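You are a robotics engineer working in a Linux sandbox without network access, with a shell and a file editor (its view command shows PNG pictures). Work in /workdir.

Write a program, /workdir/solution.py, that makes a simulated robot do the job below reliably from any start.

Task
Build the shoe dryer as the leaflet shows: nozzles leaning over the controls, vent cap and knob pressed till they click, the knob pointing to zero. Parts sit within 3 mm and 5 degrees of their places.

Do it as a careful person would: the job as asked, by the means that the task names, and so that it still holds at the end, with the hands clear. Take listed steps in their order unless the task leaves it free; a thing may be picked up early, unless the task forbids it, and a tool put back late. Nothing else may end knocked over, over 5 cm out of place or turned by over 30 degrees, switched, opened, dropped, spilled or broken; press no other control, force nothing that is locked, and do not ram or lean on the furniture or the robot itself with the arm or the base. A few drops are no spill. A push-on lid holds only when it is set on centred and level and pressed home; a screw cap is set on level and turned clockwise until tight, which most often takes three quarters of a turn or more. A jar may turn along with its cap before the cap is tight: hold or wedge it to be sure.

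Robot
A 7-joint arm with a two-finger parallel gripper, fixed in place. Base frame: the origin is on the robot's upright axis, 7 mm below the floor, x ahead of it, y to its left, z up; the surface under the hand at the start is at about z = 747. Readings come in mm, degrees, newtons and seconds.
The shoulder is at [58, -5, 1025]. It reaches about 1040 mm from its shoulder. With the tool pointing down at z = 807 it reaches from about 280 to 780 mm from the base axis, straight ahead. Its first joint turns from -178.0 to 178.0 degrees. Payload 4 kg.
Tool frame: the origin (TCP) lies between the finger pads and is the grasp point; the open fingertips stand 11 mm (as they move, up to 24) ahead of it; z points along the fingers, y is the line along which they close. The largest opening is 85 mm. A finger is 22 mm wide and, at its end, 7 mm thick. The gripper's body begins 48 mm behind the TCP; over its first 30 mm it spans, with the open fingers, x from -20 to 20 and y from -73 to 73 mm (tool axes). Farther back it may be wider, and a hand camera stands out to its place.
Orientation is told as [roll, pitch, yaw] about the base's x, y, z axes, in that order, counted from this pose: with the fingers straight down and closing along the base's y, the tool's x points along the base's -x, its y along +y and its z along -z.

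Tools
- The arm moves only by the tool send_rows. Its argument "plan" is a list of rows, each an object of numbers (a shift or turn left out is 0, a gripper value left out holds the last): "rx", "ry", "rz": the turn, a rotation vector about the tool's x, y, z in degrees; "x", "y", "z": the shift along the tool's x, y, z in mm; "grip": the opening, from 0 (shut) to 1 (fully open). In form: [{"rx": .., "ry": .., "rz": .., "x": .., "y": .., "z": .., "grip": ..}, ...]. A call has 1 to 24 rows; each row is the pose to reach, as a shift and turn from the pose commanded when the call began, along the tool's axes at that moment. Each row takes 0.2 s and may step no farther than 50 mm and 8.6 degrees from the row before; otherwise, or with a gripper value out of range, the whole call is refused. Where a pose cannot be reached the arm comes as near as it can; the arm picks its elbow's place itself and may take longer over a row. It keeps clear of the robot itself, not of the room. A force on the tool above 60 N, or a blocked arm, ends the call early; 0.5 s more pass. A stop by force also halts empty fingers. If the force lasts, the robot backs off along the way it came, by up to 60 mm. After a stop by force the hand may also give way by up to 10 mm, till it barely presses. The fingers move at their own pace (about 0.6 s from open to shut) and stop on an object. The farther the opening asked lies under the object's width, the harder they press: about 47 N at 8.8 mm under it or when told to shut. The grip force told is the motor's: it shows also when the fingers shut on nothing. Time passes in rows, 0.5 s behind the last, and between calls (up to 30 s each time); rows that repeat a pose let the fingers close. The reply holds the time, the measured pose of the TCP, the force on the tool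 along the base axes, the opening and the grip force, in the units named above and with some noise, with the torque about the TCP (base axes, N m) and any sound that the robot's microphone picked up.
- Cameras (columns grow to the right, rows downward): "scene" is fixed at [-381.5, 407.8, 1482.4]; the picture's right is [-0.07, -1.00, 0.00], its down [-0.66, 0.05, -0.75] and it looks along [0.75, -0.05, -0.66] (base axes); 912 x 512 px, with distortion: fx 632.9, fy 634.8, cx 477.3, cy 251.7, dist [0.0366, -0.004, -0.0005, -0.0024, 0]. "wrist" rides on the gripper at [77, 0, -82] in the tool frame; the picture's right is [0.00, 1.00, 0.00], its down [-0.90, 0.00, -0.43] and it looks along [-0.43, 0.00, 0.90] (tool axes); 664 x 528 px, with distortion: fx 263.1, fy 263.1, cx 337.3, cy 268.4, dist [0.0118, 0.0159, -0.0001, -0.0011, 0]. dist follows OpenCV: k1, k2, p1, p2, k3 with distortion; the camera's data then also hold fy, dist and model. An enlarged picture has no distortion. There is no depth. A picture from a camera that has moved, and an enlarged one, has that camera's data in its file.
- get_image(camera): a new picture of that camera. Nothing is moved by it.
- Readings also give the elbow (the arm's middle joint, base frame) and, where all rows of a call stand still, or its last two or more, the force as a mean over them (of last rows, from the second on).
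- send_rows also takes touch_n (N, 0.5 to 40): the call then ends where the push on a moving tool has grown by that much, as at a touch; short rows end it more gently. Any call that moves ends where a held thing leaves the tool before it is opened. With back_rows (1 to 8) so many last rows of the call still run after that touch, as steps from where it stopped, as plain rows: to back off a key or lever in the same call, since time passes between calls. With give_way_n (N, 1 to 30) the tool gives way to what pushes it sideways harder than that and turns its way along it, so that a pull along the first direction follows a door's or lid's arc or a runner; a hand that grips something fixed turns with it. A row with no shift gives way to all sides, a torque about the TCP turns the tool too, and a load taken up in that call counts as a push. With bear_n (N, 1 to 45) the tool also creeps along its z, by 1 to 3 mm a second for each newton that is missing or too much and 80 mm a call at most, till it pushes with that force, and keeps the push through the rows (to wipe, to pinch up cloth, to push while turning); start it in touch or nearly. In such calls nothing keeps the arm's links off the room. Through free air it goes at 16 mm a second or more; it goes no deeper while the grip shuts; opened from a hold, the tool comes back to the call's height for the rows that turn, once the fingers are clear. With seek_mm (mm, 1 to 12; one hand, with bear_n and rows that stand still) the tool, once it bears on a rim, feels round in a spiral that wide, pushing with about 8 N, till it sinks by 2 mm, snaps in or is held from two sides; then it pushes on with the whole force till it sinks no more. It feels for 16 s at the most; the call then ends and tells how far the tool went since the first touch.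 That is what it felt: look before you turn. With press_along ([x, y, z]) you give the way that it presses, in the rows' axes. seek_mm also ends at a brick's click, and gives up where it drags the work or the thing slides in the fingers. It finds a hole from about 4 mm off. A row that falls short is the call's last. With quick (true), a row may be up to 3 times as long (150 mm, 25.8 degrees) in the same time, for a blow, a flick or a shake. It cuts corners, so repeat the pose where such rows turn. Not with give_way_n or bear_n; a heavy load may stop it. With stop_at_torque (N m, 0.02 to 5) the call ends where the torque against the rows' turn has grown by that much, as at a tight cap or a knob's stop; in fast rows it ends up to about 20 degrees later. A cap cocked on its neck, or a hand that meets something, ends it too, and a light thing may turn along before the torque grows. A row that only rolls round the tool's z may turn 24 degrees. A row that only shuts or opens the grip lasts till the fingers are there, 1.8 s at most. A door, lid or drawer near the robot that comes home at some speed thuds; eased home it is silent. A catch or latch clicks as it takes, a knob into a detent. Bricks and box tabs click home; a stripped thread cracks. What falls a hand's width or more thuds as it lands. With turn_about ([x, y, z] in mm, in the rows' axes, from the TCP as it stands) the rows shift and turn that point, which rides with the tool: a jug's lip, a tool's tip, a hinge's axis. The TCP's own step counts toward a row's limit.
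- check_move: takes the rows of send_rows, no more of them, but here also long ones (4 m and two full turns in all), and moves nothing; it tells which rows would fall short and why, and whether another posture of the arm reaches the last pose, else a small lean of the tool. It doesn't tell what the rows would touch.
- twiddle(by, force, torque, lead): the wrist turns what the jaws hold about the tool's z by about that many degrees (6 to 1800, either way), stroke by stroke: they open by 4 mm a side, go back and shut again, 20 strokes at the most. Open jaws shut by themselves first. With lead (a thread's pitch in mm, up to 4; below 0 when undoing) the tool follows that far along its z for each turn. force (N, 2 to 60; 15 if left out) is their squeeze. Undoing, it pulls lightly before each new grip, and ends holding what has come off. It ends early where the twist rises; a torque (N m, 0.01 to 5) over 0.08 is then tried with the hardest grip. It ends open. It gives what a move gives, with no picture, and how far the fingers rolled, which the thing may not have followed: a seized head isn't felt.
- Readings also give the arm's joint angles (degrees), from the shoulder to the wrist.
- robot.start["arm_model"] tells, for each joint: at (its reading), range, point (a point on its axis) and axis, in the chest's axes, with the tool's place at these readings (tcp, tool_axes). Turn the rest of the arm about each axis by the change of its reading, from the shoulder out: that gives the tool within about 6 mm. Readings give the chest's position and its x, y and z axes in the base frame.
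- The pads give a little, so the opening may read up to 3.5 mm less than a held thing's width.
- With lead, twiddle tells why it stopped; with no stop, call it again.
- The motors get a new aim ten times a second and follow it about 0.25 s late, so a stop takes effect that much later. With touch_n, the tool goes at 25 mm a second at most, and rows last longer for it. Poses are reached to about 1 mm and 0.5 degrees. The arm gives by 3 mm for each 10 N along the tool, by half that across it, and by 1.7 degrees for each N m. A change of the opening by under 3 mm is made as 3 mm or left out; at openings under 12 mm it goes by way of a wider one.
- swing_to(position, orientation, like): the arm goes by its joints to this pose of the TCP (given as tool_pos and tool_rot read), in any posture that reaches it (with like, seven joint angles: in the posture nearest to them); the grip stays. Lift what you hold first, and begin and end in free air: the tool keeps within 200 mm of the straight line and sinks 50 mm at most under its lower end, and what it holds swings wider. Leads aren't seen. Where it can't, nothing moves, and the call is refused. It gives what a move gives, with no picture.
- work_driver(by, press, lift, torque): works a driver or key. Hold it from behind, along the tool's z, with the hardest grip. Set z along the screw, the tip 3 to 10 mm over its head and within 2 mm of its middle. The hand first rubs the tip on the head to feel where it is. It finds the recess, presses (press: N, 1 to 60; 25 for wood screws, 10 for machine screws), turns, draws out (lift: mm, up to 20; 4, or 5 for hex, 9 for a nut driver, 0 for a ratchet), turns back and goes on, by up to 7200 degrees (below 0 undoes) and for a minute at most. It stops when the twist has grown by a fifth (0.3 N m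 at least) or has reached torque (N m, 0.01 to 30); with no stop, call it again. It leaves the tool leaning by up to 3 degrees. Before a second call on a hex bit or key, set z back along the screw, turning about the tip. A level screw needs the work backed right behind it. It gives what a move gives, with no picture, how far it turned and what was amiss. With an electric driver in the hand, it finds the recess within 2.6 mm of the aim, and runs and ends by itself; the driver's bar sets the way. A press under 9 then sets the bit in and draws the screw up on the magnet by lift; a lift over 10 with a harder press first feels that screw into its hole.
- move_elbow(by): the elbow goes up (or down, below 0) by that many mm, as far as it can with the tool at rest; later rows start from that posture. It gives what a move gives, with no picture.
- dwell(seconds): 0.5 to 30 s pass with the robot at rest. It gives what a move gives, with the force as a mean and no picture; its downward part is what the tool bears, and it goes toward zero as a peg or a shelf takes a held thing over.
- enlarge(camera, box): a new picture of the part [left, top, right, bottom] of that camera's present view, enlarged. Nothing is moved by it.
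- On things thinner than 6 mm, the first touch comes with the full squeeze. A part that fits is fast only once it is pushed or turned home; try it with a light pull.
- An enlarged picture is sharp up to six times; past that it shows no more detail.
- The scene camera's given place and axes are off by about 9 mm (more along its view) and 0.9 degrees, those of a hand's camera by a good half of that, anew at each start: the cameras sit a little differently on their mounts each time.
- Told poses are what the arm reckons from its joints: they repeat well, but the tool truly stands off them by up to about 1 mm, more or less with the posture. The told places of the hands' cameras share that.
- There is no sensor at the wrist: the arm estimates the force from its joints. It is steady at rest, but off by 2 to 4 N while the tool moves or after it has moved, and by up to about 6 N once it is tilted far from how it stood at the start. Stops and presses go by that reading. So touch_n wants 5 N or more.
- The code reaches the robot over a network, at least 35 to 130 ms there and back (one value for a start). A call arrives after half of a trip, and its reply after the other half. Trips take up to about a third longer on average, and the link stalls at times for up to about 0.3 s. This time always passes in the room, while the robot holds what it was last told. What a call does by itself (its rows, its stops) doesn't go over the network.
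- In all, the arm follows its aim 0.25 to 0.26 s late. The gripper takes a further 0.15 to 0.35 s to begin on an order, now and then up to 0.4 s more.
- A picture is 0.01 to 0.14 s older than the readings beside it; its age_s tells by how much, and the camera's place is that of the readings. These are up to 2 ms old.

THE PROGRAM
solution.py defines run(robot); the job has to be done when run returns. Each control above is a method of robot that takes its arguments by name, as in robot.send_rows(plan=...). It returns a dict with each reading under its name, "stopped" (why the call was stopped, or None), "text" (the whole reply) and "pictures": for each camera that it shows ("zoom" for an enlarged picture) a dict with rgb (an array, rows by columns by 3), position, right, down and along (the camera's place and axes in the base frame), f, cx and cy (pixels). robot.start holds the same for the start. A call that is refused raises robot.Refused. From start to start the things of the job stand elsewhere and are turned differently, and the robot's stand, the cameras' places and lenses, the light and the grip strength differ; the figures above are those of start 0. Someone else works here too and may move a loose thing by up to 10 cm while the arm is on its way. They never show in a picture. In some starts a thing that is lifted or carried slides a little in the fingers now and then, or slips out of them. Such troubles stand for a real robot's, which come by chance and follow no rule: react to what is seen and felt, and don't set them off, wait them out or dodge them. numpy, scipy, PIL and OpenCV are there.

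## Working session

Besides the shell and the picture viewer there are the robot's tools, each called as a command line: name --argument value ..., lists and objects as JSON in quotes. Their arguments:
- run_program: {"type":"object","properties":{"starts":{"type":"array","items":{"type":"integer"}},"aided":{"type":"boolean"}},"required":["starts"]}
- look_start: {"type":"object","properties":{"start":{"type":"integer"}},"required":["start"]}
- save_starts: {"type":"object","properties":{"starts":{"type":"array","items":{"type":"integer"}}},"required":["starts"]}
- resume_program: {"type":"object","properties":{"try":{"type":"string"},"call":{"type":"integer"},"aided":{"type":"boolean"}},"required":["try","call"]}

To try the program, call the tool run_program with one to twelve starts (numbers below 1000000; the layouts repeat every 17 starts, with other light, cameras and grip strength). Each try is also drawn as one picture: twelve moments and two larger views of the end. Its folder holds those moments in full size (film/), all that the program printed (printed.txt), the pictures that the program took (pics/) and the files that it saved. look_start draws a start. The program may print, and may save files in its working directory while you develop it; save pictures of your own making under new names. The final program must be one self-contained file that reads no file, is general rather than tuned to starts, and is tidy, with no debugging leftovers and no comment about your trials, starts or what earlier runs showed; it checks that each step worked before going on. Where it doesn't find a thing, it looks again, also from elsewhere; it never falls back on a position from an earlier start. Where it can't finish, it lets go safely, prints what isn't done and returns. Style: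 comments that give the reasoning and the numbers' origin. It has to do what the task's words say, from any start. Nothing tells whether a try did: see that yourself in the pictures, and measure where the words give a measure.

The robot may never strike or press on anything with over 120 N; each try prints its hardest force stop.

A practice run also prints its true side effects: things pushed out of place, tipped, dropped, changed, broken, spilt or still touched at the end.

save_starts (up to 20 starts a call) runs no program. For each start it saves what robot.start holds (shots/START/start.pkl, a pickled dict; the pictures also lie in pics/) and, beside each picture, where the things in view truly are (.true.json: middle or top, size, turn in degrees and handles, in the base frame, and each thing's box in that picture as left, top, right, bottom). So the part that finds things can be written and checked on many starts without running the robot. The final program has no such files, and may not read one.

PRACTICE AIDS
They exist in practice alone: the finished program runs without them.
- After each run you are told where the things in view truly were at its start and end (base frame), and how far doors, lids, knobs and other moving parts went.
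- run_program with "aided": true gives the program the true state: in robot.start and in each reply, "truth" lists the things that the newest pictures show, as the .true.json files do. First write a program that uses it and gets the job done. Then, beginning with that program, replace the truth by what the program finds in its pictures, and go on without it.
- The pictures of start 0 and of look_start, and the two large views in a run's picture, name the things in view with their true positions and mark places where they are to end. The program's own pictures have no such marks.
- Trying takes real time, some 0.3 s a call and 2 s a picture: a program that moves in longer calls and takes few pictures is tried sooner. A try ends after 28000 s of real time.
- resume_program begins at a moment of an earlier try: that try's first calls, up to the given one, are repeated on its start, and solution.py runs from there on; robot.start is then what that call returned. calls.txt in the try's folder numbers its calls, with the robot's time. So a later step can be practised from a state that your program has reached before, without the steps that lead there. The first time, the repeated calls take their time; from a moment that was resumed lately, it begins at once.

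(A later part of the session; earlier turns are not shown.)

```bash
cd /workdir && ls -la . src dev runs && cat src/a_geometry.py && cat src/c_arm.py
```

```text
.:
total 48
drwxr-xr-x  8 agent agent  4096 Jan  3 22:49 .
drwxr-xr-x 22 root  root   4096 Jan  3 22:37 ..
drwxr-xr-x  2 agent agent  4096 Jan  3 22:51 dev
-rw-r--r--  1 agent agent   457 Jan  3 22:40 mont.py
drwxr-xr-x  3 agent agent  4096 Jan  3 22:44 pics
drwxr-xr-x 15 agent agent  4096 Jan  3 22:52 runs
drwxr-xr-x 19 agent agent  4096 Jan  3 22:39 shots
-rw-r--r--  1 agent agent 10991 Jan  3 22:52 solution.py
drwxr-xr-x  2 agent agent  4096 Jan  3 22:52 src
drwxr-xr-x  3 agent agent  4096 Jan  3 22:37 start0

dev:
total 40
drwxr-xr-x 2 agent agent 4096 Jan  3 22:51 .
drwxr-xr-x 8 agent agent 4096 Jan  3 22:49 ..
-rw-r--r-- 1 agent agent 1040 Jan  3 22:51 col.py
-rw-r--r-- 1 agent agent 1514 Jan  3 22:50 fitbase.py
-rw-r--r-- 1 agent agent  516 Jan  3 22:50 fitbase2.py
-rw-r--r-- 1 agent agent 5611 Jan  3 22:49 fitcore.py
-rw-r--r-- 1 agent agent 1139 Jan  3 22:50 fitnoz.py
-rw-r--r-- 1 agent agent 2627 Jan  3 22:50 fitparts.py
-rw-r--r-- 1 agent agent 3673 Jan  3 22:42 lib0.py

runs:
total 60
drwxr-xr-x 15 agent agent 4096 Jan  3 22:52 .
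drwxr-xr-x  8 agent agent 4096 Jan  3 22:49 ..
drwxr-xr-x  4 agent agent 4096 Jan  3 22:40 002_start0
drwxr-xr-x  4 agent agent 4096 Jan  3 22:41 003_start0
drwxr-xr-x  4 agent agent 4096 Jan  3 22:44 004_start16
drwxr-xr-x  4 agent agent 4096 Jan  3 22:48 005_start15
drwxr-xr-x  4 agent agent 4096 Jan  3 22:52 006_start1
drwxr-xr-x  4 agent agent 4096 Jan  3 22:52 006_start11
drwxr-xr-x  4 agent agent 4096 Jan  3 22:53 006_start13
drwxr-xr-x  4 agent agent 4096 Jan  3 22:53 006_start19
drwxr-xr-x  4 agent agent 4096 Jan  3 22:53 006_start24
drwxr-xr-x  4 agent agent 4096 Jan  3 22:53 006_start26
drwxr-xr-x  4 agent agent 4096 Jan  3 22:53 006_start4
drwxr-xr-x  4 agent agent 4096 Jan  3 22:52 006_start5
drwxr-xr-x  4 agent agent 4096 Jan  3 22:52 006_start6

src:
total 24
drwxr-xr-x 2 agent agent 4096 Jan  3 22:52 .
drwxr-xr-x 8 agent agent 4096 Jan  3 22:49 ..
-rw-r--r-- 1 agent agent 5084 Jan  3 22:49 a_geometry.py
-rw-r--r-- 1 agent agent 4842 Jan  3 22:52 c_arm.py
import itertools

import cv2
import numpy as np
from scipy.spatial import ConvexHull
from scipy.spatial.transform import Rotation

# ---------------------------------------------------------------------------
# Poses: 4 x 4 matrices, lengths in mm, angles in degrees
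# ---------------------------------------------------------------------------

UP = np.array([0.0, 0.0, 1.0])
inv = np.linalg.inv
norm = np.linalg.norm


def shift(x=0.0, y=0.0, z=0.0):
    pose = np.eye(4)
    pose[:3, 3] = x, y, z
    return pose


def turn(x=0.0, y=0.0, z=0.0):
    """The pose of a rotation vector."""
    pose = np.eye(4)
    pose[:3, :3] = cv2.Rodrigues(np.radians(np.array([x, y, z], float)))[0]
    return pose


def turn_vector(pose):
    return Rotation.from_matrix(pose[:3, :3]).as_rotvec(degrees=True)


def turn_between(a, b):
    return np.degrees(np.arccos(np.clip((np.sum(a[:3, :3] * b[:3, :3]) - 1) / 2, -1, 1)))


def angle_between(u, v):
    return np.degrees(np.arccos(np.clip(np.dot(u, v) / norm(u) / norm(v), -1, 1)))


def turn_onto(u, v):
    """The smallest turn that takes direction u to direction v."""
    axis = np.cross(u, v)
    if norm(axis) < 1e-9:
        axis = np.cross(u, np.eye(3)[np.argmin(np.abs(u))])
    return turn(*(axis / norm(axis) * angle_between(u, v)))


def apply(pose, points):
    return np.asarray(points, float) @ pose[:3, :3].T + pose[:3, 3]


def wrap(angle):
    return (angle + 180.0) % 360.0 - 180.0


def heading(vector):
    return np.degrees(np.arctan2(vector[1], vector[0]))


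# ---------------------------------------------------------------------------
# Shapes: triangle meshes, used both for seeing and for keeping clear
# ---------------------------------------------------------------------------

def oblong(length, width, radius, z, x=0.0, y=0.0, steps=3):
    """A level rectangle with rounded corners, anticlockwise."""
    points = []
    for k, (sx, sy) in enumerate([(1, 1), (-1, 1), (-1, -1), (1, -1)]):
        for a in np.radians(np.linspace(90 * k, 90 * k + 90, steps + 1)):
            points.append([x + sx * (length / 2 - radius) + radius * np.cos(a),
                           y + sy * (width / 2 - radius) + radius * np.sin(a), z])
    return np.array(points)


def rectangle(length, width, z, x=0.0, y=0.0):
    return oblong(length, width, 0.0, z, x, y, steps=0)


def circle(diameter, z, x=0.0, y=0.0, steps=24):
    a = np.arange(steps) * 2 * np.pi / steps
    return np.c_[x + diameter / 2 * np.cos(a), y + diameter / 2 * np.sin(a), np.full(steps, z)]


def skin(rings, closed):
    n, count = len(rings[0]), len(rings)
    faces = []
    for k in range(count if closed else count - 1):
        low, high = k * n, (k + 1) % count * n
        for i in range(n):
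            j = (i + 1) % n
            faces += [(low + i, low + j, high + j), (low + i, high + j, high + i)]
    return np.vstack(rings), faces


def solid(*rings):
    """A body through its cross sections, from the underside up the outside."""
    points, faces = skin(rings, closed=False)
    n = len(rings[0])
    last = len(points) - n
    for i in range(1, n - 1):
        faces += [(0, i + 1, i), (last, last + i, last + i + 1)]
    return points, faces


def tube(*rings):
    """A body with a through hole: up the outside, then down the inside."""
    return skin(rings, closed=True)


def block(length, width, low, high, x=0.0, y=0.0):
    return solid(rectangle(length, width, low, x, y), rectangle(length, width, high, x, y))


class Shape:
    """Bodies, and closed lines (marks) that show on their faces."""

    def __init__(self, bodies, marks=()):
        points, faces = np.zeros((0, 3)), []
        for body_points, body_faces in bodies:
            faces += list(np.array(body_faces) + len(points))
            points = np.vstack([points, body_points])
        self.faces = np.array(faces)
        a, b, c = points[self.faces].transpose(1, 0, 2)
        normals = np.cross(b - a, c - a)
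        self.normals = normals / np.maximum(norm(normals, axis=1, keepdims=True), 1e-12)
        beside = {}
        for k, face in enumerate(self.faces):
            for i in range(3):
                beside.setdefault(tuple(sorted((face[i], face[i - 1]))), []).append(k)
        edges, sides = list(beside), list(beside.values())
        # Facets of a round wall meet at 30 degrees at most; a sharper fold shows as a line.
        creased = [self.normals[i] @ self.normals[j] < np.cos(np.radians(38)) for i, j in sides]
        for mark in marks:
            edges += [(len(points) + i, len(points) + (i + 1) % len(mark)) for i in range(len(mark))]
            sides += [(0, 0)] * len(mark)
            creased += [True] * len(mark)
            points = np.vstack([points, mark])
        self.points, self.edges = points, np.array(edges)
        self.sides, self.creased = np.array(sides), np.array(creased)
        self.marked = np.arange(len(edges)) >= len(beside)
        self.low, self.high = points.min(0), points.max(0)
        self.middle = (self.low + self.high) / 2
        self.radius = norm(points - self.middle, axis=1).max()


# ---------------------------------------------------------------------------
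# The arm and the hand
# ---------------------------------------------------------------------------

FINGERS_DOWN = turn(y=180)
OPENING = 85.0
ROW_KEYS = ("x", "y", "z", "rx", "ry", "rz")


def fingertip(width):
    """How far the tips stand ahead of the TCP: they swing on links of 57.5 mm,
    from 11 mm when open to 24 mm when shut."""
    return np.sqrt(57.5 ** 2 - (width / 2 - 5.6) ** 2) - 33.0


def box(x, y, z):
    """A box from its three spans, as (pose of its middle, half sizes)."""
    spans = np.array([x, y, z], float)
    return shift(*spans.mean(1)), np.abs(spans[:, 1] - spans[:, 0]) / 2


def link(start, end, half_x, half_thick):
    """A box round a finger link whose pivots lie at these (y, z)."""
    (y0, z0), (y1, z1) = start, end
    pose = shift(0, (y0 + y1) / 2, (z0 + z1) / 2) @ turn(x=heading([y1 - y0, z1 - z0]))
    return pose, np.array([half_x, np.hypot(y1 - y0, z1 - z0) / 2 + 6, half_thick])


def hand_boxes(width):
    """The hand in the tool frame, measured in pictures of it; the pads come first."""
    tip, gap = fingertip(width), width / 2
    boxes = [box((-11, 11), (s * gap, s * (gap + 7)), (tip - 37.5, tip)) for s in (1, -1)]
    swing = np.arccos((gap - 5.6) / 57.5) - 0.99
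    for s in (1, -1):
        crank = (s * (30.6 + 31.7 * np.cos(swing)), -83.5 + 31.7 * np.sin(swing))
        inner, outer = (s * (gap + 7.6), tip - 44.5), (s * (gap + 25.6), tip - 51)
        boxes += [box((-8, 8), (s * (gap + 7), s * (gap + 13)), (tip - 38, tip - 3)),
                  link((s * 13.2, -77.5), inner, 19.5, 6),
                  link(inner, outer, 14, 9),
                  link(crank, outer, 14, 6)]
    return boxes + [box((-20, 20), (-58, 58), (-92, -64)),            # palm and cranks
                    box((-39, 39), (-42, 42), (-135, -88)),           # motor housing
                    box((-58, -30), (-18, 18), (-113, -73)),          # plug box
                    (shift(83, 0, -95) @ turn(y=-25.5), np.array([14.0, 14.0, 14.0])),  # camera
                    box((35, 75), (-7, 7), (-122, -95)),              # its bracket
                    box((35, 82), (-47, 47), (-165, -133)),           # the wrist's sensor head
                    box((-43, 43), (-43, 43), (-355, -135))]          # wrist


class Arm:
    """Moves the tool and keeps track of the commanded pose, on which rows build."""

    def __init__(self, robot):
        self.robot = robot
        self.reading = robot.start
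        self.aim = self.pose
        self.heard = ""
        model = robot.start["arm_model"]
        points = np.array(model["point"])
        self.shoulder = np.array(robot.start["chest position"]) + [*points[0, :2], points[1, 2]]
        self.upper_arm = norm(points[3] - points[1])
        self.forearm = norm(points[5] - points[3])
        self.hand = norm(model["tcp"] - points[5])

    @property
    def pose(self):
        roll, pitch, yaw = self.reading["tool_rot"]
        return (shift(*self.reading["tool_pos"]) @ turn(z=yaw) @ turn(y=pitch) @ turn(x=roll)
                @ FINGERS_DOWN)

    @property
    def width(self):
        return self.reading["width"]

    def joints(self, pose):
        """Joint angles for a tool pose with the elbow up, or None beyond reach."""
        wrist = apply(pose, [0, 0, -self.hand]) - self.shoulder
        a, b, span = self.upper_arm, self.forearm, norm(wrist)
        if not a - b < span < a + b:
            return None
        bend = np.degrees(np.arccos((span ** 2 - a ** 2 - b ** 2) / (2 * a * b)))
        lean = angle_between(UP, wrist) - np.degrees(
            np.arccos((span ** 2 + a ** 2 - b ** 2) / (2 * a * span)))
        rest = (turn(z=heading(wrist)) @ turn(y=lean + bend))[:3, :3].T @ pose[:3, :3]
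        twist = (heading(rest[:, 2]) + 90) % 180 - 90
        rest = turn(z=-twist)[:3, :3] @ rest
        nod = heading([rest[2, 2], rest[0, 2]])
        roll = heading((turn(y=-nod)[:3, :3] @ rest)[:, 0])
        return np.array([heading(wrist), lean, 0.0, bend, -twist, nod, wrap(90 - roll)])

    def note(self, reading):
        self.reading = reading
        self.heard += reading["text"]
        return reading

    def swing(self, pose):
        angles = Rotation.from_matrix((pose @ FINGERS_DOWN)[:3, :3]).as_euler("xyz", degrees=True)
        self.note(self.robot.swing_to(position=pose[:3, 3].tolist(), orientation=angles.tolist(),
                                      like=self.joints(pose).tolist()))
        self.aim = pose

    def send(self, poses, **options):
        back = inv(self.aim)
        rows = [dict(zip(ROW_KEYS, map(float, [*step[:3, 3], *turn_vector(step)])))
                for step in (back @ pose for pose in poses)]
        self.note(self.robot.send_rows(plan=rows, **options))
        self.aim = poses[-1]
```

```bash
cd /workdir && cat dev/fitcore.py && cat solution.py && cat mont.py && cat dev/lib0.py
```

```text
import sys,json,pickle
sys.path.insert(0,'/workdir/src')
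from a_geometry import *
from PIL import Image
from scipy.optimize import least_squares
class View:
    def __init__(s,pic):
        s.told=np.eye(4);R=np.c_[pic['right'],pic['down'],pic['along']];u,_,vt=np.linalg.svd(R);s.told[:3,:3]=u@vt;s.told[:3,3]=pic['position']
        s.K=np.array([[pic['f'],0,pic['cx']],[0,pic.get('fy',pic['f']),pic['cy']],[0,0,1.]])
        s.rgb=np.array(pic['rgb'])
        s.zoom='dist' not in pic
        if not s.zoom: s.rgb=cv2.undistort(s.rgb,s.K,np.array(pic['dist'],float))
        s.tone=cv2.GaussianBlur(np.log(s.rgb.astype(np.float32)+20),(0,0),0.8)
        s.size=np.array(s.rgb.shape[1::-1])
    def px(s,P): return P[:,:2]/P[:,2:]*s.K[[0,1],[0,1]]+s.K[:2,2]
def load(path):
    d=json.load(open(path[:-4]+'.json'));d['rgb']=np.array(Image.open(path).convert('RGB'));return d
def hidden(P,tri,tol=1.0):
    det=np.einsum('ij,ij->i',tri[:,0],np.cross(tri[:,1],tri[:,2]));k=det<-1e-6;tri,det=tri[k],det[k]
    L=[P@(np.cross(tri[:,(i+1)%3],tri[:,(i+2)%3])/det[:,None]).T for i in range(3)]
    return ((L[0]>0)&(L[1]>0)&(L[2]>0)&(L[0]+L[1]+L[2]>1+tol/norm(P,axis=1)[:,None])).any(1)
def samples(sh,C,v,sp=5):
    Q=apply(C,sh.points);front=np.einsum('ij,ij->i',sh.normals@C[:3,:3].T,Q[sh.faces[:,0]])<0
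    f0,f1=front[sh.sides].T
    use=np.nonzero(((f0!=f1)|(sh.creased&f0&f1)|sh.marked)&(Q[sh.edges,2].min(1)>20))[0]
    uv=v.px(Q);e=sh.edges[use];d=uv[e[:,1]]-uv[e[:,0]];ln=norm(d,axis=1)+1e-9;cum=np.r_[0,np.cumsum(ln)]
    s=np.arange(sp/2,cum[-1],sp);k=np.searchsorted(cum,s)-1;t=(s-cum[k])/ln[k];e=e[k]
    P=Q[e[:,0]]*(1-t[:,None])+Q[e[:,1]]*t[:,None];n=np.c_[d[k,1],-d[k,0]]/ln[k,None];p=v.px(P)
    ok=(p>6).all(1)&(p<v.size-7).all(1)
    e,t,P,n,p=e[ok],t[ok],P[ok],n[ok],p[ok]
    ok=~hidden(P,Q[sh.faces])
    return e[ok],t[ok],n[ok],p[ok]
def match(v,p,n,R):
    s=np.arange(-R-2,R+3,1.);tg=np.c_[-n[:,1],n[:,0]];pr=0
    for o in(-1.5,0,1.5):
        m=(p[:,None]+n[:,None]*s[None,:,None]+o*tg[:,None]).astype(np.float32)
        pr=pr+cv2.remap(v.tone,m[...,0],m[...,1],cv2.INTER_LINEAR,borderMode=cv2.BORDER_REPLICATE)/3
    g=norm(pr[:,2:]-pr[:,:-2],axis=2);a,b,c=g[:,:-2],g[:,1:-1],g[:,2:]
    pk=(b>a)&(b>=c)&(b>0.045);off=s[2:-2]+0.5*(a-c)/np.minimum(a-2*b+c,-1e-9)*pk
    sc=pk*np.sqrt(np.minimum(b,0.4))*np.exp(-2*(off/R)**2);k=sc.argmax(1);i=np.arange(len(p))
    return off[i,k],pk[i,k]*np.sqrt(np.minimum(b[i,k],0.3)/0.3)
def mount(x): return shift(*x[:3])@turn(*x[3:6])
def fit(items,par,free,cam,freecam=True,Rs=(30,20,12,8,5,4,3,3),perview=0.0):
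    # items: dict(build,pose[x,y,z,yaw],views)
    for R in Rs:
        M=[]
        for it in items:
            sh=it['build'](par);it.setdefault('dv',np.zeros((len(it['views']),3)))
            for j,v in enumerate(it['views']):
                C=inv(v.told@mount(cam))@shift(*(it['pose'][:3]+it['dv'][j]))@turn(z=it['pose'][3])
                e,t,n,p=samples(sh,C,v)
                if len(p)<3: continue
                o,w=match(v,p,n,R if v.zoom else max(3,R//3));M.append((it,j,v,e,t,n,p+n*o[:,None],w))
        fr=free if R<=20 else []
        def pack(): return np.r_[cam,[par[k] for k in fr],np.concatenate([np.r_[it['pose'],it['dv'].ravel() if perview else []] for it in items])]
        def unpack(x):
            cam[:]=x[:6];par.update(zip(fr,x[6:]));i=6+len(fr)
            for it in items:
                it['pose']=x[i:i+4].copy();i+=4
                if perview: it['dv']=x[i:i+it['dv'].size].reshape(-1,3).copy();i+=it['dv'].size
        x0=pack();cache={}
        def res(x):
            unpack(x);r=[];key=tuple(x[6:6+len(fr)])
            if key not in cache: cache[key]={id(it):it['build'](par).points for it in items}
            for it,j,v,e,t,n,q,w in M:
                V=cache[key][id(it)];P=V[e[:,0]]*(1-t[:,None])+V[e[:,1]]*t[:,None]
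                C=inv(v.told@mount(cam))@shift(*(it['pose'][:3]+it['dv'][j]))@turn(z=it['pose'][3])
                r.append(np.einsum('ij,ij->i',v.px(apply(C,P))-q,n))
            return np.concatenate(r)
        w0=np.concatenate([m[-1] for m in M]);r0=res(x0);J=np.array([(res(x0+1e-3*d)-r0)/1e-3 for d in np.eye(len(x0))]).T
        pri=np.full(len(x0),2.);pri[:6]=.05 if freecam else 1e9;tgt=np.zeros(len(x0))
        if perview:
            i=6+len(fr)
            for it in items: i+=4;pri[i:i+it['dv'].size]=perview;tgt[i:i+it['dv'].size]=-x0[i:i+it['dv'].size];i+=it['dv'].size
        dx=np.zeros(len(x0))
        for _ in range(8):
            r=r0+J@dx;w=w0/(1+(r/(R/5))**2)
            dx=np.linalg.solve(J.T@(J*w[:,None])+np.diag(pri),-J.T@(w*r0)+pri*tgt)
        unpack(x0+dx)
    print('med res',np.median(np.abs(r[w0>0])).round(2),'inl',np.mean((np.abs(r)<1)&(w0>0)).round(2),'cam',cam.round(2));print({k:round(float(par[k]),2) for k in free})
    for it in items: print(it['pose'].round(2), it['dv'].round(1).tolist() if perview else '')
def draw(items,par,cam,out,cols=4,sc=0.72,sel=None):
    ims=[]
    for it in items:
        sh=it['build'](par)
        for j,v in enumerate(it['views']):
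            C=inv(v.told@mount(cam))@shift(*(it['pose'][:3]+it.get('dv',np.zeros((99,3)))[j]))@turn(z=it['pose'][3])
            e,t,n,p=samples(sh,C,v,6);im=v.rgb.copy()
            for q in p: cv2.circle(im,tuple(int(x) for x in np.round(q*8)),9,(255,0,255),-1,cv2.LINE_AA,3)
            ims.append(cv2.resize(im,(int(664*sc),int(528*sc)),interpolation=cv2.INTER_AREA))
    if sel: ims=[ims[i] for i in sel]
    while len(ims)%cols: ims.append(ims[0]*0)
    Image.fromarray(np.vstack([np.hstack(ims[i:i+cols]) for i in range(0,len(ims),cols)])).save(out)
import itertools

import cv2
import numpy as np
from scipy.spatial import ConvexHull
from scipy.spatial.transform import Rotation

# ---------------------------------------------------------------------------
# Poses: 4 x 4 matrices, lengths in mm, angles in degrees
# ---------------------------------------------------------------------------

UP = np.array([0.0, 0.0, 1.0])
inv = np.linalg.inv
norm = np.linalg.norm


def shift(x=0.0, y=0.0, z=0.0):
    pose = np.eye(4)
    pose[:3, 3] = x, y, z
    return pose


def turn(x=0.0, y=0.0, z=0.0):
    """The pose of a rotation vector."""
    pose = np.eye(4)
    pose[:3, :3] = cv2.Rodrigues(np.radians(np.array([x, y, z], float)))[0]
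    return pose


def turn_vector(pose):
    return Rotation.from_matrix(pose[:3, :3]).as_rotvec(degrees=True)


def turn_between(a, b):
    return np.degrees(np.arccos(np.clip((np.sum(a[:3, :3] * b[:3, :3]) - 1) / 2, -1, 1)))


def angle_between(u, v):
    return np.degrees(np.arccos(np.clip(np.dot(u, v) / norm(u) / norm(v), -1, 1)))


def turn_onto(u, v):
    """The smallest turn that takes direction u to direction v."""
    axis = np.cross(u, v)
    if norm(axis) < 1e-9:
        axis = np.cross(u, np.eye(3)[np.argmin(np.abs(u))])
    return turn(*(axis / norm(axis) * angle_between(u, v)))


def apply(pose, points):
    return np.asarray(points, float) @ pose[:3, :3].T + pose[:3, 3]


def wrap(angle):
    return (angle + 180.0) % 360.0 - 180.0


def heading(vector):
    return np.degrees(np.arctan2(vector[1], vector[0]))


# ---------------------------------------------------------------------------
# Shapes: triangle meshes, used both for seeing and for keeping clear
# ---------------------------------------------------------------------------

def oblong(length, width, radius, z, x=0.0, y=0.0, steps=3):
    """A level rectangle with rounded corners, anticlockwise."""
    points = []
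    for k, (sx, sy) in enumerate([(1, 1), (-1, 1), (-1, -1), (1, -1)]):
        for a in np.radians(np.linspace(90 * k, 90 * k + 90, steps + 1)):
            points.append([x + sx * (length / 2 - radius) + radius * np.cos(a),
                           y + sy * (width / 2 - radius) + radius * np.sin(a), z])
    return np.array(points)


def rectangle(length, width, z, x=0.0, y=0.0):
    return oblong(length, width, 0.0, z, x, y, steps=0)


def circle(diameter, z, x=0.0, y=0.0, steps=24):
    a = np.arange(steps) * 2 * np.pi / steps
    return np.c_[x + diameter / 2 * np.cos(a), y + diameter / 2 * np.sin(a), np.full(steps, z)]


def skin(rings, closed):
    n, count = len(rings[0]), len(rings)
    faces = []
    for k in range(count if closed else count - 1):
        low, high = k * n, (k + 1) % count * n
        for i in range(n):
            j = (i + 1) % n
            faces += [(low + i, low + j, high + j), (low + i, high + j, high + i)]
    return np.vstack(rings), faces


def solid(*rings):
    """A body through its cross sections, from the underside up the outside."""
    points, faces = skin(rings, closed=False)
    n = len(rings[0])
    last = len(points) - n
    for i in range(1, n - 1):
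        faces += [(0, i + 1, i), (last, last + i, last + i + 1)]
    return points, faces


def tube(*rings):
    """A body with a through hole: up the outside, then down the inside."""
    return skin(rings, closed=True)


def block(length, width, low, high, x=0.0, y=0.0):
    return solid(rectangle(length, width, low, x, y), rectangle(length, width, high, x, y))


class Shape:
    """Bodies, and closed lines (marks) that show on their faces."""

    def __init__(self, bodies, marks=()):
        points, faces = np.zeros((0, 3)), []
        for body_points, body_faces in bodies:
            faces += list(np.array(body_faces) + len(points))
            points = np.vstack([points, body_points])
        self.faces = np.array(faces)
        a, b, c = points[self.faces].transpose(1, 0, 2)
        normals = np.cross(b - a, c - a)
        self.normals = normals / np.maximum(norm(normals, axis=1, keepdims=True), 1e-12)
        beside = {}
        for k, face in enumerate(self.faces):
            for i in range(3):
                beside.setdefault(tuple(sorted((face[i], face[i - 1]))), []).append(k)
        edges, sides = list(beside), list(beside.values())
        # Facets of a round wall meet at 30 degrees at most; a sharper fold shows as a line.
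        creased = [self.normals[i] @ self.normals[j] < np.cos(np.radians(38)) for i, j in sides]
        for mark in marks:
            edges += [(len(points) + i, len(points) + (i + 1) % len(mark)) for i in range(len(mark))]
            sides += [(0, 0)] * len(mark)
            creased += [True] * len(mark)
            points = np.vstack([points, mark])
        self.points, self.edges = points, np.array(edges)
        self.sides, self.creased = np.array(sides), np.array(creased)
        self.marked = np.arange(len(edges)) >= len(beside)
        self.low, self.high = points.min(0), points.max(0)
        self.middle = (self.low + self.high) / 2
        self.radius = norm(points - self.middle, axis=1).max()


# ---------------------------------------------------------------------------
# The arm and the hand
# ---------------------------------------------------------------------------

FINGERS_DOWN = turn(y=180)
OPENING = 85.0
ROW_KEYS = ("x", "y", "z", "rx", "ry", "rz")


def fingertip(width):
    """How far the tips stand ahead of the TCP: they swing on links of 57.5 mm,
    from 11 mm when open to 24 mm when shut."""
    return np.sqrt(57.5 ** 2 - (width / 2 - 5.6) ** 2) - 33.0


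def box(x, y, z):
    """A box from its three spans, as (pose of its middle, half sizes)."""
    spans = np.array([x, y, z], float)
    return shift(*spans.mean(1)), np.abs(spans[:, 1] - spans[:, 0]) / 2


def link(start, end, half_x, half_thick):
    """A box round a finger link whose pivots lie at these (y, z)."""
    (y0, z0), (y1, z1) = start, end
    pose = shift(0, (y0 + y1) / 2, (z0 + z1) / 2) @ turn(x=heading([y1 - y0, z1 - z0]))
    return pose, np.array([half_x, np.hypot(y1 - y0, z1 - z0) / 2 + 6, half_thick])


def hand_boxes(width):
    """The hand in the tool frame, measured in pictures of it; the pads come first."""
    tip, gap = fingertip(width), width / 2
    boxes = [box((-11, 11), (s * gap, s * (gap + 7)), (tip - 37.5, tip)) for s in (1, -1)]
    swing = np.arccos((gap - 5.6) / 57.5) - 0.99
    for s in (1, -1):
        crank = (s * (30.6 + 31.7 * np.cos(swing)), -83.5 + 31.7 * np.sin(swing))
        inner, outer = (s * (gap + 7.6), tip - 44.5), (s * (gap + 25.6), tip - 51)
        boxes += [box((-8, 8), (s * (gap + 7), s * (gap + 13)), (tip - 38, tip - 3)),
                  link((s * 13.2, -77.5), inner, 19.5, 6),
                  link(inner, outer, 14, 9),
                  link(crank, outer, 14, 6)]
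    return boxes + [box((-20, 20), (-58, 58), (-92, -64)),            # palm and cranks
                    box((-39, 39), (-42, 42), (-135, -88)),           # motor housing
                    box((-58, -30), (-18, 18), (-113, -73)),          # plug box
                    (shift(83, 0, -95) @ turn(y=-25.5), np.array([14.0, 14.0, 14.0])),  # camera
                    box((35, 75), (-7, 7), (-122, -95)),              # its bracket
                    box((35, 82), (-47, 47), (-165, -133)),           # the wrist's sensor head
                    box((-43, 43), (-43, 43), (-355, -135))]          # wrist


class Arm:
    """Moves the tool and keeps track of the commanded pose, on which rows build."""

    def __init__(self, robot):
        self.robot = robot
        self.reading = robot.start
        self.aim = self.pose
        self.heard = ""
        model = robot.start["arm_model"]
        points = np.array(model["point"])
        self.shoulder = np.array(robot.start["chest position"]) + [*points[0, :2], points[1, 2]]
        self.upper_arm = norm(points[3] - points[1])
        self.forearm = norm(points[5] - points[3])
        self.hand = norm(model["tcp"] - points[5])

    @property
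    def pose(self):
        roll, pitch, yaw = self.reading["tool_rot"]
        return (shift(*self.reading["tool_pos"]) @ turn(z=yaw) @ turn(y=pitch) @ turn(x=roll)
                @ FINGERS_DOWN)

    @property
    def width(self):
        return self.reading["width"]

    def joints(self, pose):
        """Joint angles for a tool pose with the elbow up, or None beyond reach."""
        wrist = apply(pose, [0, 0, -self.hand]) - self.shoulder
        a, b, span = self.upper_arm, self.forearm, norm(wrist)
        if not a - b < span < a + b:
            return None
        bend = np.degrees(np.arccos((span ** 2 - a ** 2 - b ** 2) / (2 * a * b)))
        lean = angle_between(UP, wrist) - np.degrees(
            np.arccos((span ** 2 + a ** 2 - b ** 2) / (2 * a * span)))
        rest = (turn(z=heading(wrist)) @ turn(y=lean + bend))[:3, :3].T @ pose[:3, :3]
        twist = (heading(rest[:, 2]) + 90) % 180 - 90
        rest = turn(z=-twist)[:3, :3] @ rest
        nod = heading([rest[2, 2], rest[0, 2]])
        roll = heading((turn(y=-nod)[:3, :3] @ rest)[:, 0])
        return np.array([heading(wrist), lean, 0.0, bend, -twist, nod, wrap(90 - roll)])

    def note(self, reading):
        self.reading = reading
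        self.heard += reading["text"]
        return reading

    def swing(self, pose):
        angles = Rotation.from_matrix((pose @ FINGERS_DOWN)[:3, :3]).as_euler("xyz", degrees=True)
        self.note(self.robot.swing_to(position=pose[:3, 3].tolist(), orientation=angles.tolist(),
                                      like=self.joints(pose).tolist()))
        self.aim = pose

    def send(self, poses, **options):
        back = inv(self.aim)
        rows = [dict(zip(ROW_KEYS, map(float, [*step[:3, 3], *turn_vector(step)])))
                for step in (back @ pose for pose in poses)]
        self.note(self.robot.send_rows(plan=rows, **options))
        self.aim = poses[-1]
import pickle,time
def run(robot):
    a=Arm(robot);out=[]
    th={t['name']:t for t in robot.start['truth']}
    az0=th['air filter']['yaw']+90
    def log(s):
        print(s,(a.pose[:3,3]-a.aim[:3,3]).round(1),turn_vector(inv(a.aim)@a.pose).round(1),np.round(a.reading['joint angles']),a.joints(a.aim).round(),a.reading['time'],a.reading['stopped'],round(time.time()-t0,1))
    t0=time.time()
    for d in (-48,-16,16,48):
        T=shift(60,0,740+440)@turn(z=az0+d)@shift(450)@turn(y=-15)@turn(z=180)@FINGERS_DOWN
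        try: a.swing(T)
        except robot.Refused as e: print('refused',e);continue
        log('swing')
        r=robot.get_image(camera='wrist');out.append(dict(pic=r['pictures']['wrist'],truth=r['truth'],T=a.pose,width=a.width))
    print(a.reading['text'])
    T=shift(60,0,740+200)@turn(z=az0)@shift(400)@turn(z=180)@FINGERS_DOWN
    a.swing(T);log('swing')
    for i in range(6):
        a.send([a.aim@shift(z=k*(5 if i%2 else -5)) for k in (1,2,3,4)]);log('row')
    pickle.dump(dict(start=robot.start,views=out),open('views.pkl','wb'))
import sys
from PIL import Image
# usage: mont.py out cols scale files...
out,cols,sc=sys.argv[1],int(sys.argv[2]),float(sys.argv[3])
ims=[Image.open(f).convert('RGB') for f in sys.argv[4:]]
ims=[i.resize((int(i.width*sc),int(i.height*sc)),Image.LANCZOS) for i in ims]
w=max(i.width for i in ims);h=max(i.height for i in ims)
M=Image.new('RGB',(w*cols,h*((len(ims)+cols-1)//cols)))
for k,i in enumerate(ims): M.paste(i,((k%cols)*w,(k//cols)*h))
M.save(out)
import numpy as np, time, pickle
from scipy.spatial.transform import Rotation as Rot
R0=np.diag([-1.,1,-1])
def T_(R,p):
    T=np.eye(4);T[:3,:3]=R;T[:3,3]=p;return T
def rz(a): return Rot.from_euler('z',a,degrees=True).as_matrix()
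def ry(a): return Rot.from_euler('y',a,degrees=True).as_matrix()
def rx(a): return Rot.from_euler('x',a,degrees=True).as_matrix()
def pose(r): return T_(Rot.from_euler('xyz',r['tool_rot'],degrees=True).as_matrix()@R0,r['tool_pos'])
def down(p,yaw,tilt=0): return T_(rz(yaw)@ry(-tilt)@R0,p)
class A:
    def __init__(s,robot): s.r=robot;s.last=robot.start
    @property
    def T(s): return pose(s.last)
    def rows(s,T,step=45,turn=8,grip=None):
        D=np.linalg.inv(s.T)@T
        rv=Rot.from_matrix(D[:3,:3]).as_rotvec(degrees=True);d=D[:3,3]
        n=int(max(1,np.ceil(np.linalg.norm(d)/step),np.ceil(np.linalg.norm(rv)/turn)))
        rows=[dict(zip(['x','y','z','rx','ry','rz'],map(float,np.r_[d,rv]*(k+1)/n))) for k in range(n)]
        if grip is not None:
            for r in rows:r['grip']=grip
        return rows
    def move(s,T,step=45,turn=8,grip=None,**kw):
        while True:
            rows=s.rows(T,step,turn,grip)
            s.last=s.r.send_rows(plan=rows[:24],**kw)
            if len(rows)<=24 or s.last['stopped']: break
        E=np.linalg.inv(T)@s.T
        print('move err',np.round(s.T[:3,3]-T[:3,3],1),np.round(Rot.from_matrix(E[:3,:3]).as_rotvec(degrees=True),2),s.last['stopped'],s.last['ft_force'],s.last['joint angles'],s.last['width'])
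        return s.last
    def grip(s,g):
        s.last=s.r.send_rows(plan=[{'grip':g}]);return s.last
SH=np.array([60.,0,1025])
def wrap(a): return (a+180)%360-180
def coords(T):
    p=T[:3,3];z=T[:3,2]
    az=np.degrees(np.arctan2(p[1]-SH[1],p[0]-SH[0]))
    ax=np.cross([0,0,-1],z);n=np.linalg.norm(ax)
    sw=ax/max(n,1e-9)*np.arctan2(n,-z[2])
    Rr=Rot.from_rotvec(-sw).as_matrix()@T[:3,:3]@R0
    yaw=np.degrees(np.arctan2(Rr[1,0],Rr[0,0]))
    s=rz(-az)@np.degrees(sw)
    return np.array([np.hypot(*(p-SH)[:2]),az,p[2],wrap(yaw-az+90),s[0],s[1]])
def uncoords(c):
    R=rz(c[1])@Rot.from_rotvec([c[4],c[5],0],degrees=True).as_matrix()@rz(c[3]-90)@R0
    return T_(R,rz(c[1])@[c[0],0,0]+[SH[0],SH[1],c[2]])
def travel(a,Ts,grip=None):
    P=[a.T]
    for T in Ts:
        c0,c1=coords(P[-1]),coords(T)
        n=1
        while True:
            Q=[uncoords(c0+(c1-c0)*k/n) for k in range(n+1)]
            if all(np.linalg.norm(u[:3,3]-v[:3,3])<45 and Rot.from_matrix(u[:3,:3].T@v[:3,:3]).magnitude()<np.radians(7.8) for u,v in zip(Q,Q[1:])):break
            n+=1
        P+=Q[1:]
    P=P[1:]
    while P:
        Ti=np.linalg.inv(a.T);rows=[]
        for T in P[:22]:
            D=Ti@T
            rows.append(dict(zip(['x','y','z','rx','ry','rz'],map(float,np.r_[D[:3,3],Rot.from_matrix(D[:3,:3]).as_rotvec(degrees=True)]))))
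            if grip is not None: rows[-1]['grip']=grip
        a.last=a.r.send_rows(plan=rows);P=P[22:]
        E=np.linalg.inv(T)@a.T
        if np.linalg.norm(E[:3,3])>4: break
    print('travel err',np.round(a.T[:3,3]-T[:3,3],1),np.round(Rot.from_matrix(E[:3,:3]).as_rotvec(degrees=True),2),a.last['stopped'],a.last['ft_force'],a.last['joint angles'],a.last['width'],round(coords(T)[3]))
CAMR=np.array([[0,1,0],[-.9024,0,-.4308],[-.4308,0,.9024]]).T
def zoom_at(a,P,rad):
    C=a.T@T_(CAMR,[77,0,-82]);w=a.r.start['pictures'].get('wrist',dict(f=263.1,cx=332,cy=264))
    q=(np.linalg.inv(C)@np.r_[P,1])[:3]
    u,v=w['cx']+w['f']*q[0]/q[2],w['cy']+w['f']*q[1]/q[2];h=max(w['f']*rad/q[2],44)
    b=[max(0,u-h*1.257),max(0,v-h),min(664,u+h*1.257),min(528,v+h)]
    return a.r.enlarge(camera='wrist',box=[int(x) for x in b])
```

```bash
cd /workdir && ls runs/006_start1/pics runs/006_start6/pics && python mont.py pics/m.png 4 0.72 runs/006_start1/pics/*_wrist.png runs/006_start6/pics/*_wrist.png
```

```text
runs/006_start1/pics:
000_scene.json
000_scene.png
000_wrist.json
000_wrist.png
003_wrist.json
003_wrist.png
005_wrist.json
005_wrist.png
007_wrist.json
007_wrist.png
010_wrist.json
010_wrist.png

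runs/006_start6/pics:
000_scene.json
000_scene.png
000_wrist.json
000_wrist.png
003_wrist.json
003_wrist.png
005_wrist.json
005_wrist.png
007_wrist.json
007_wrist.png
010_wrist.json
010_wrist.png
```

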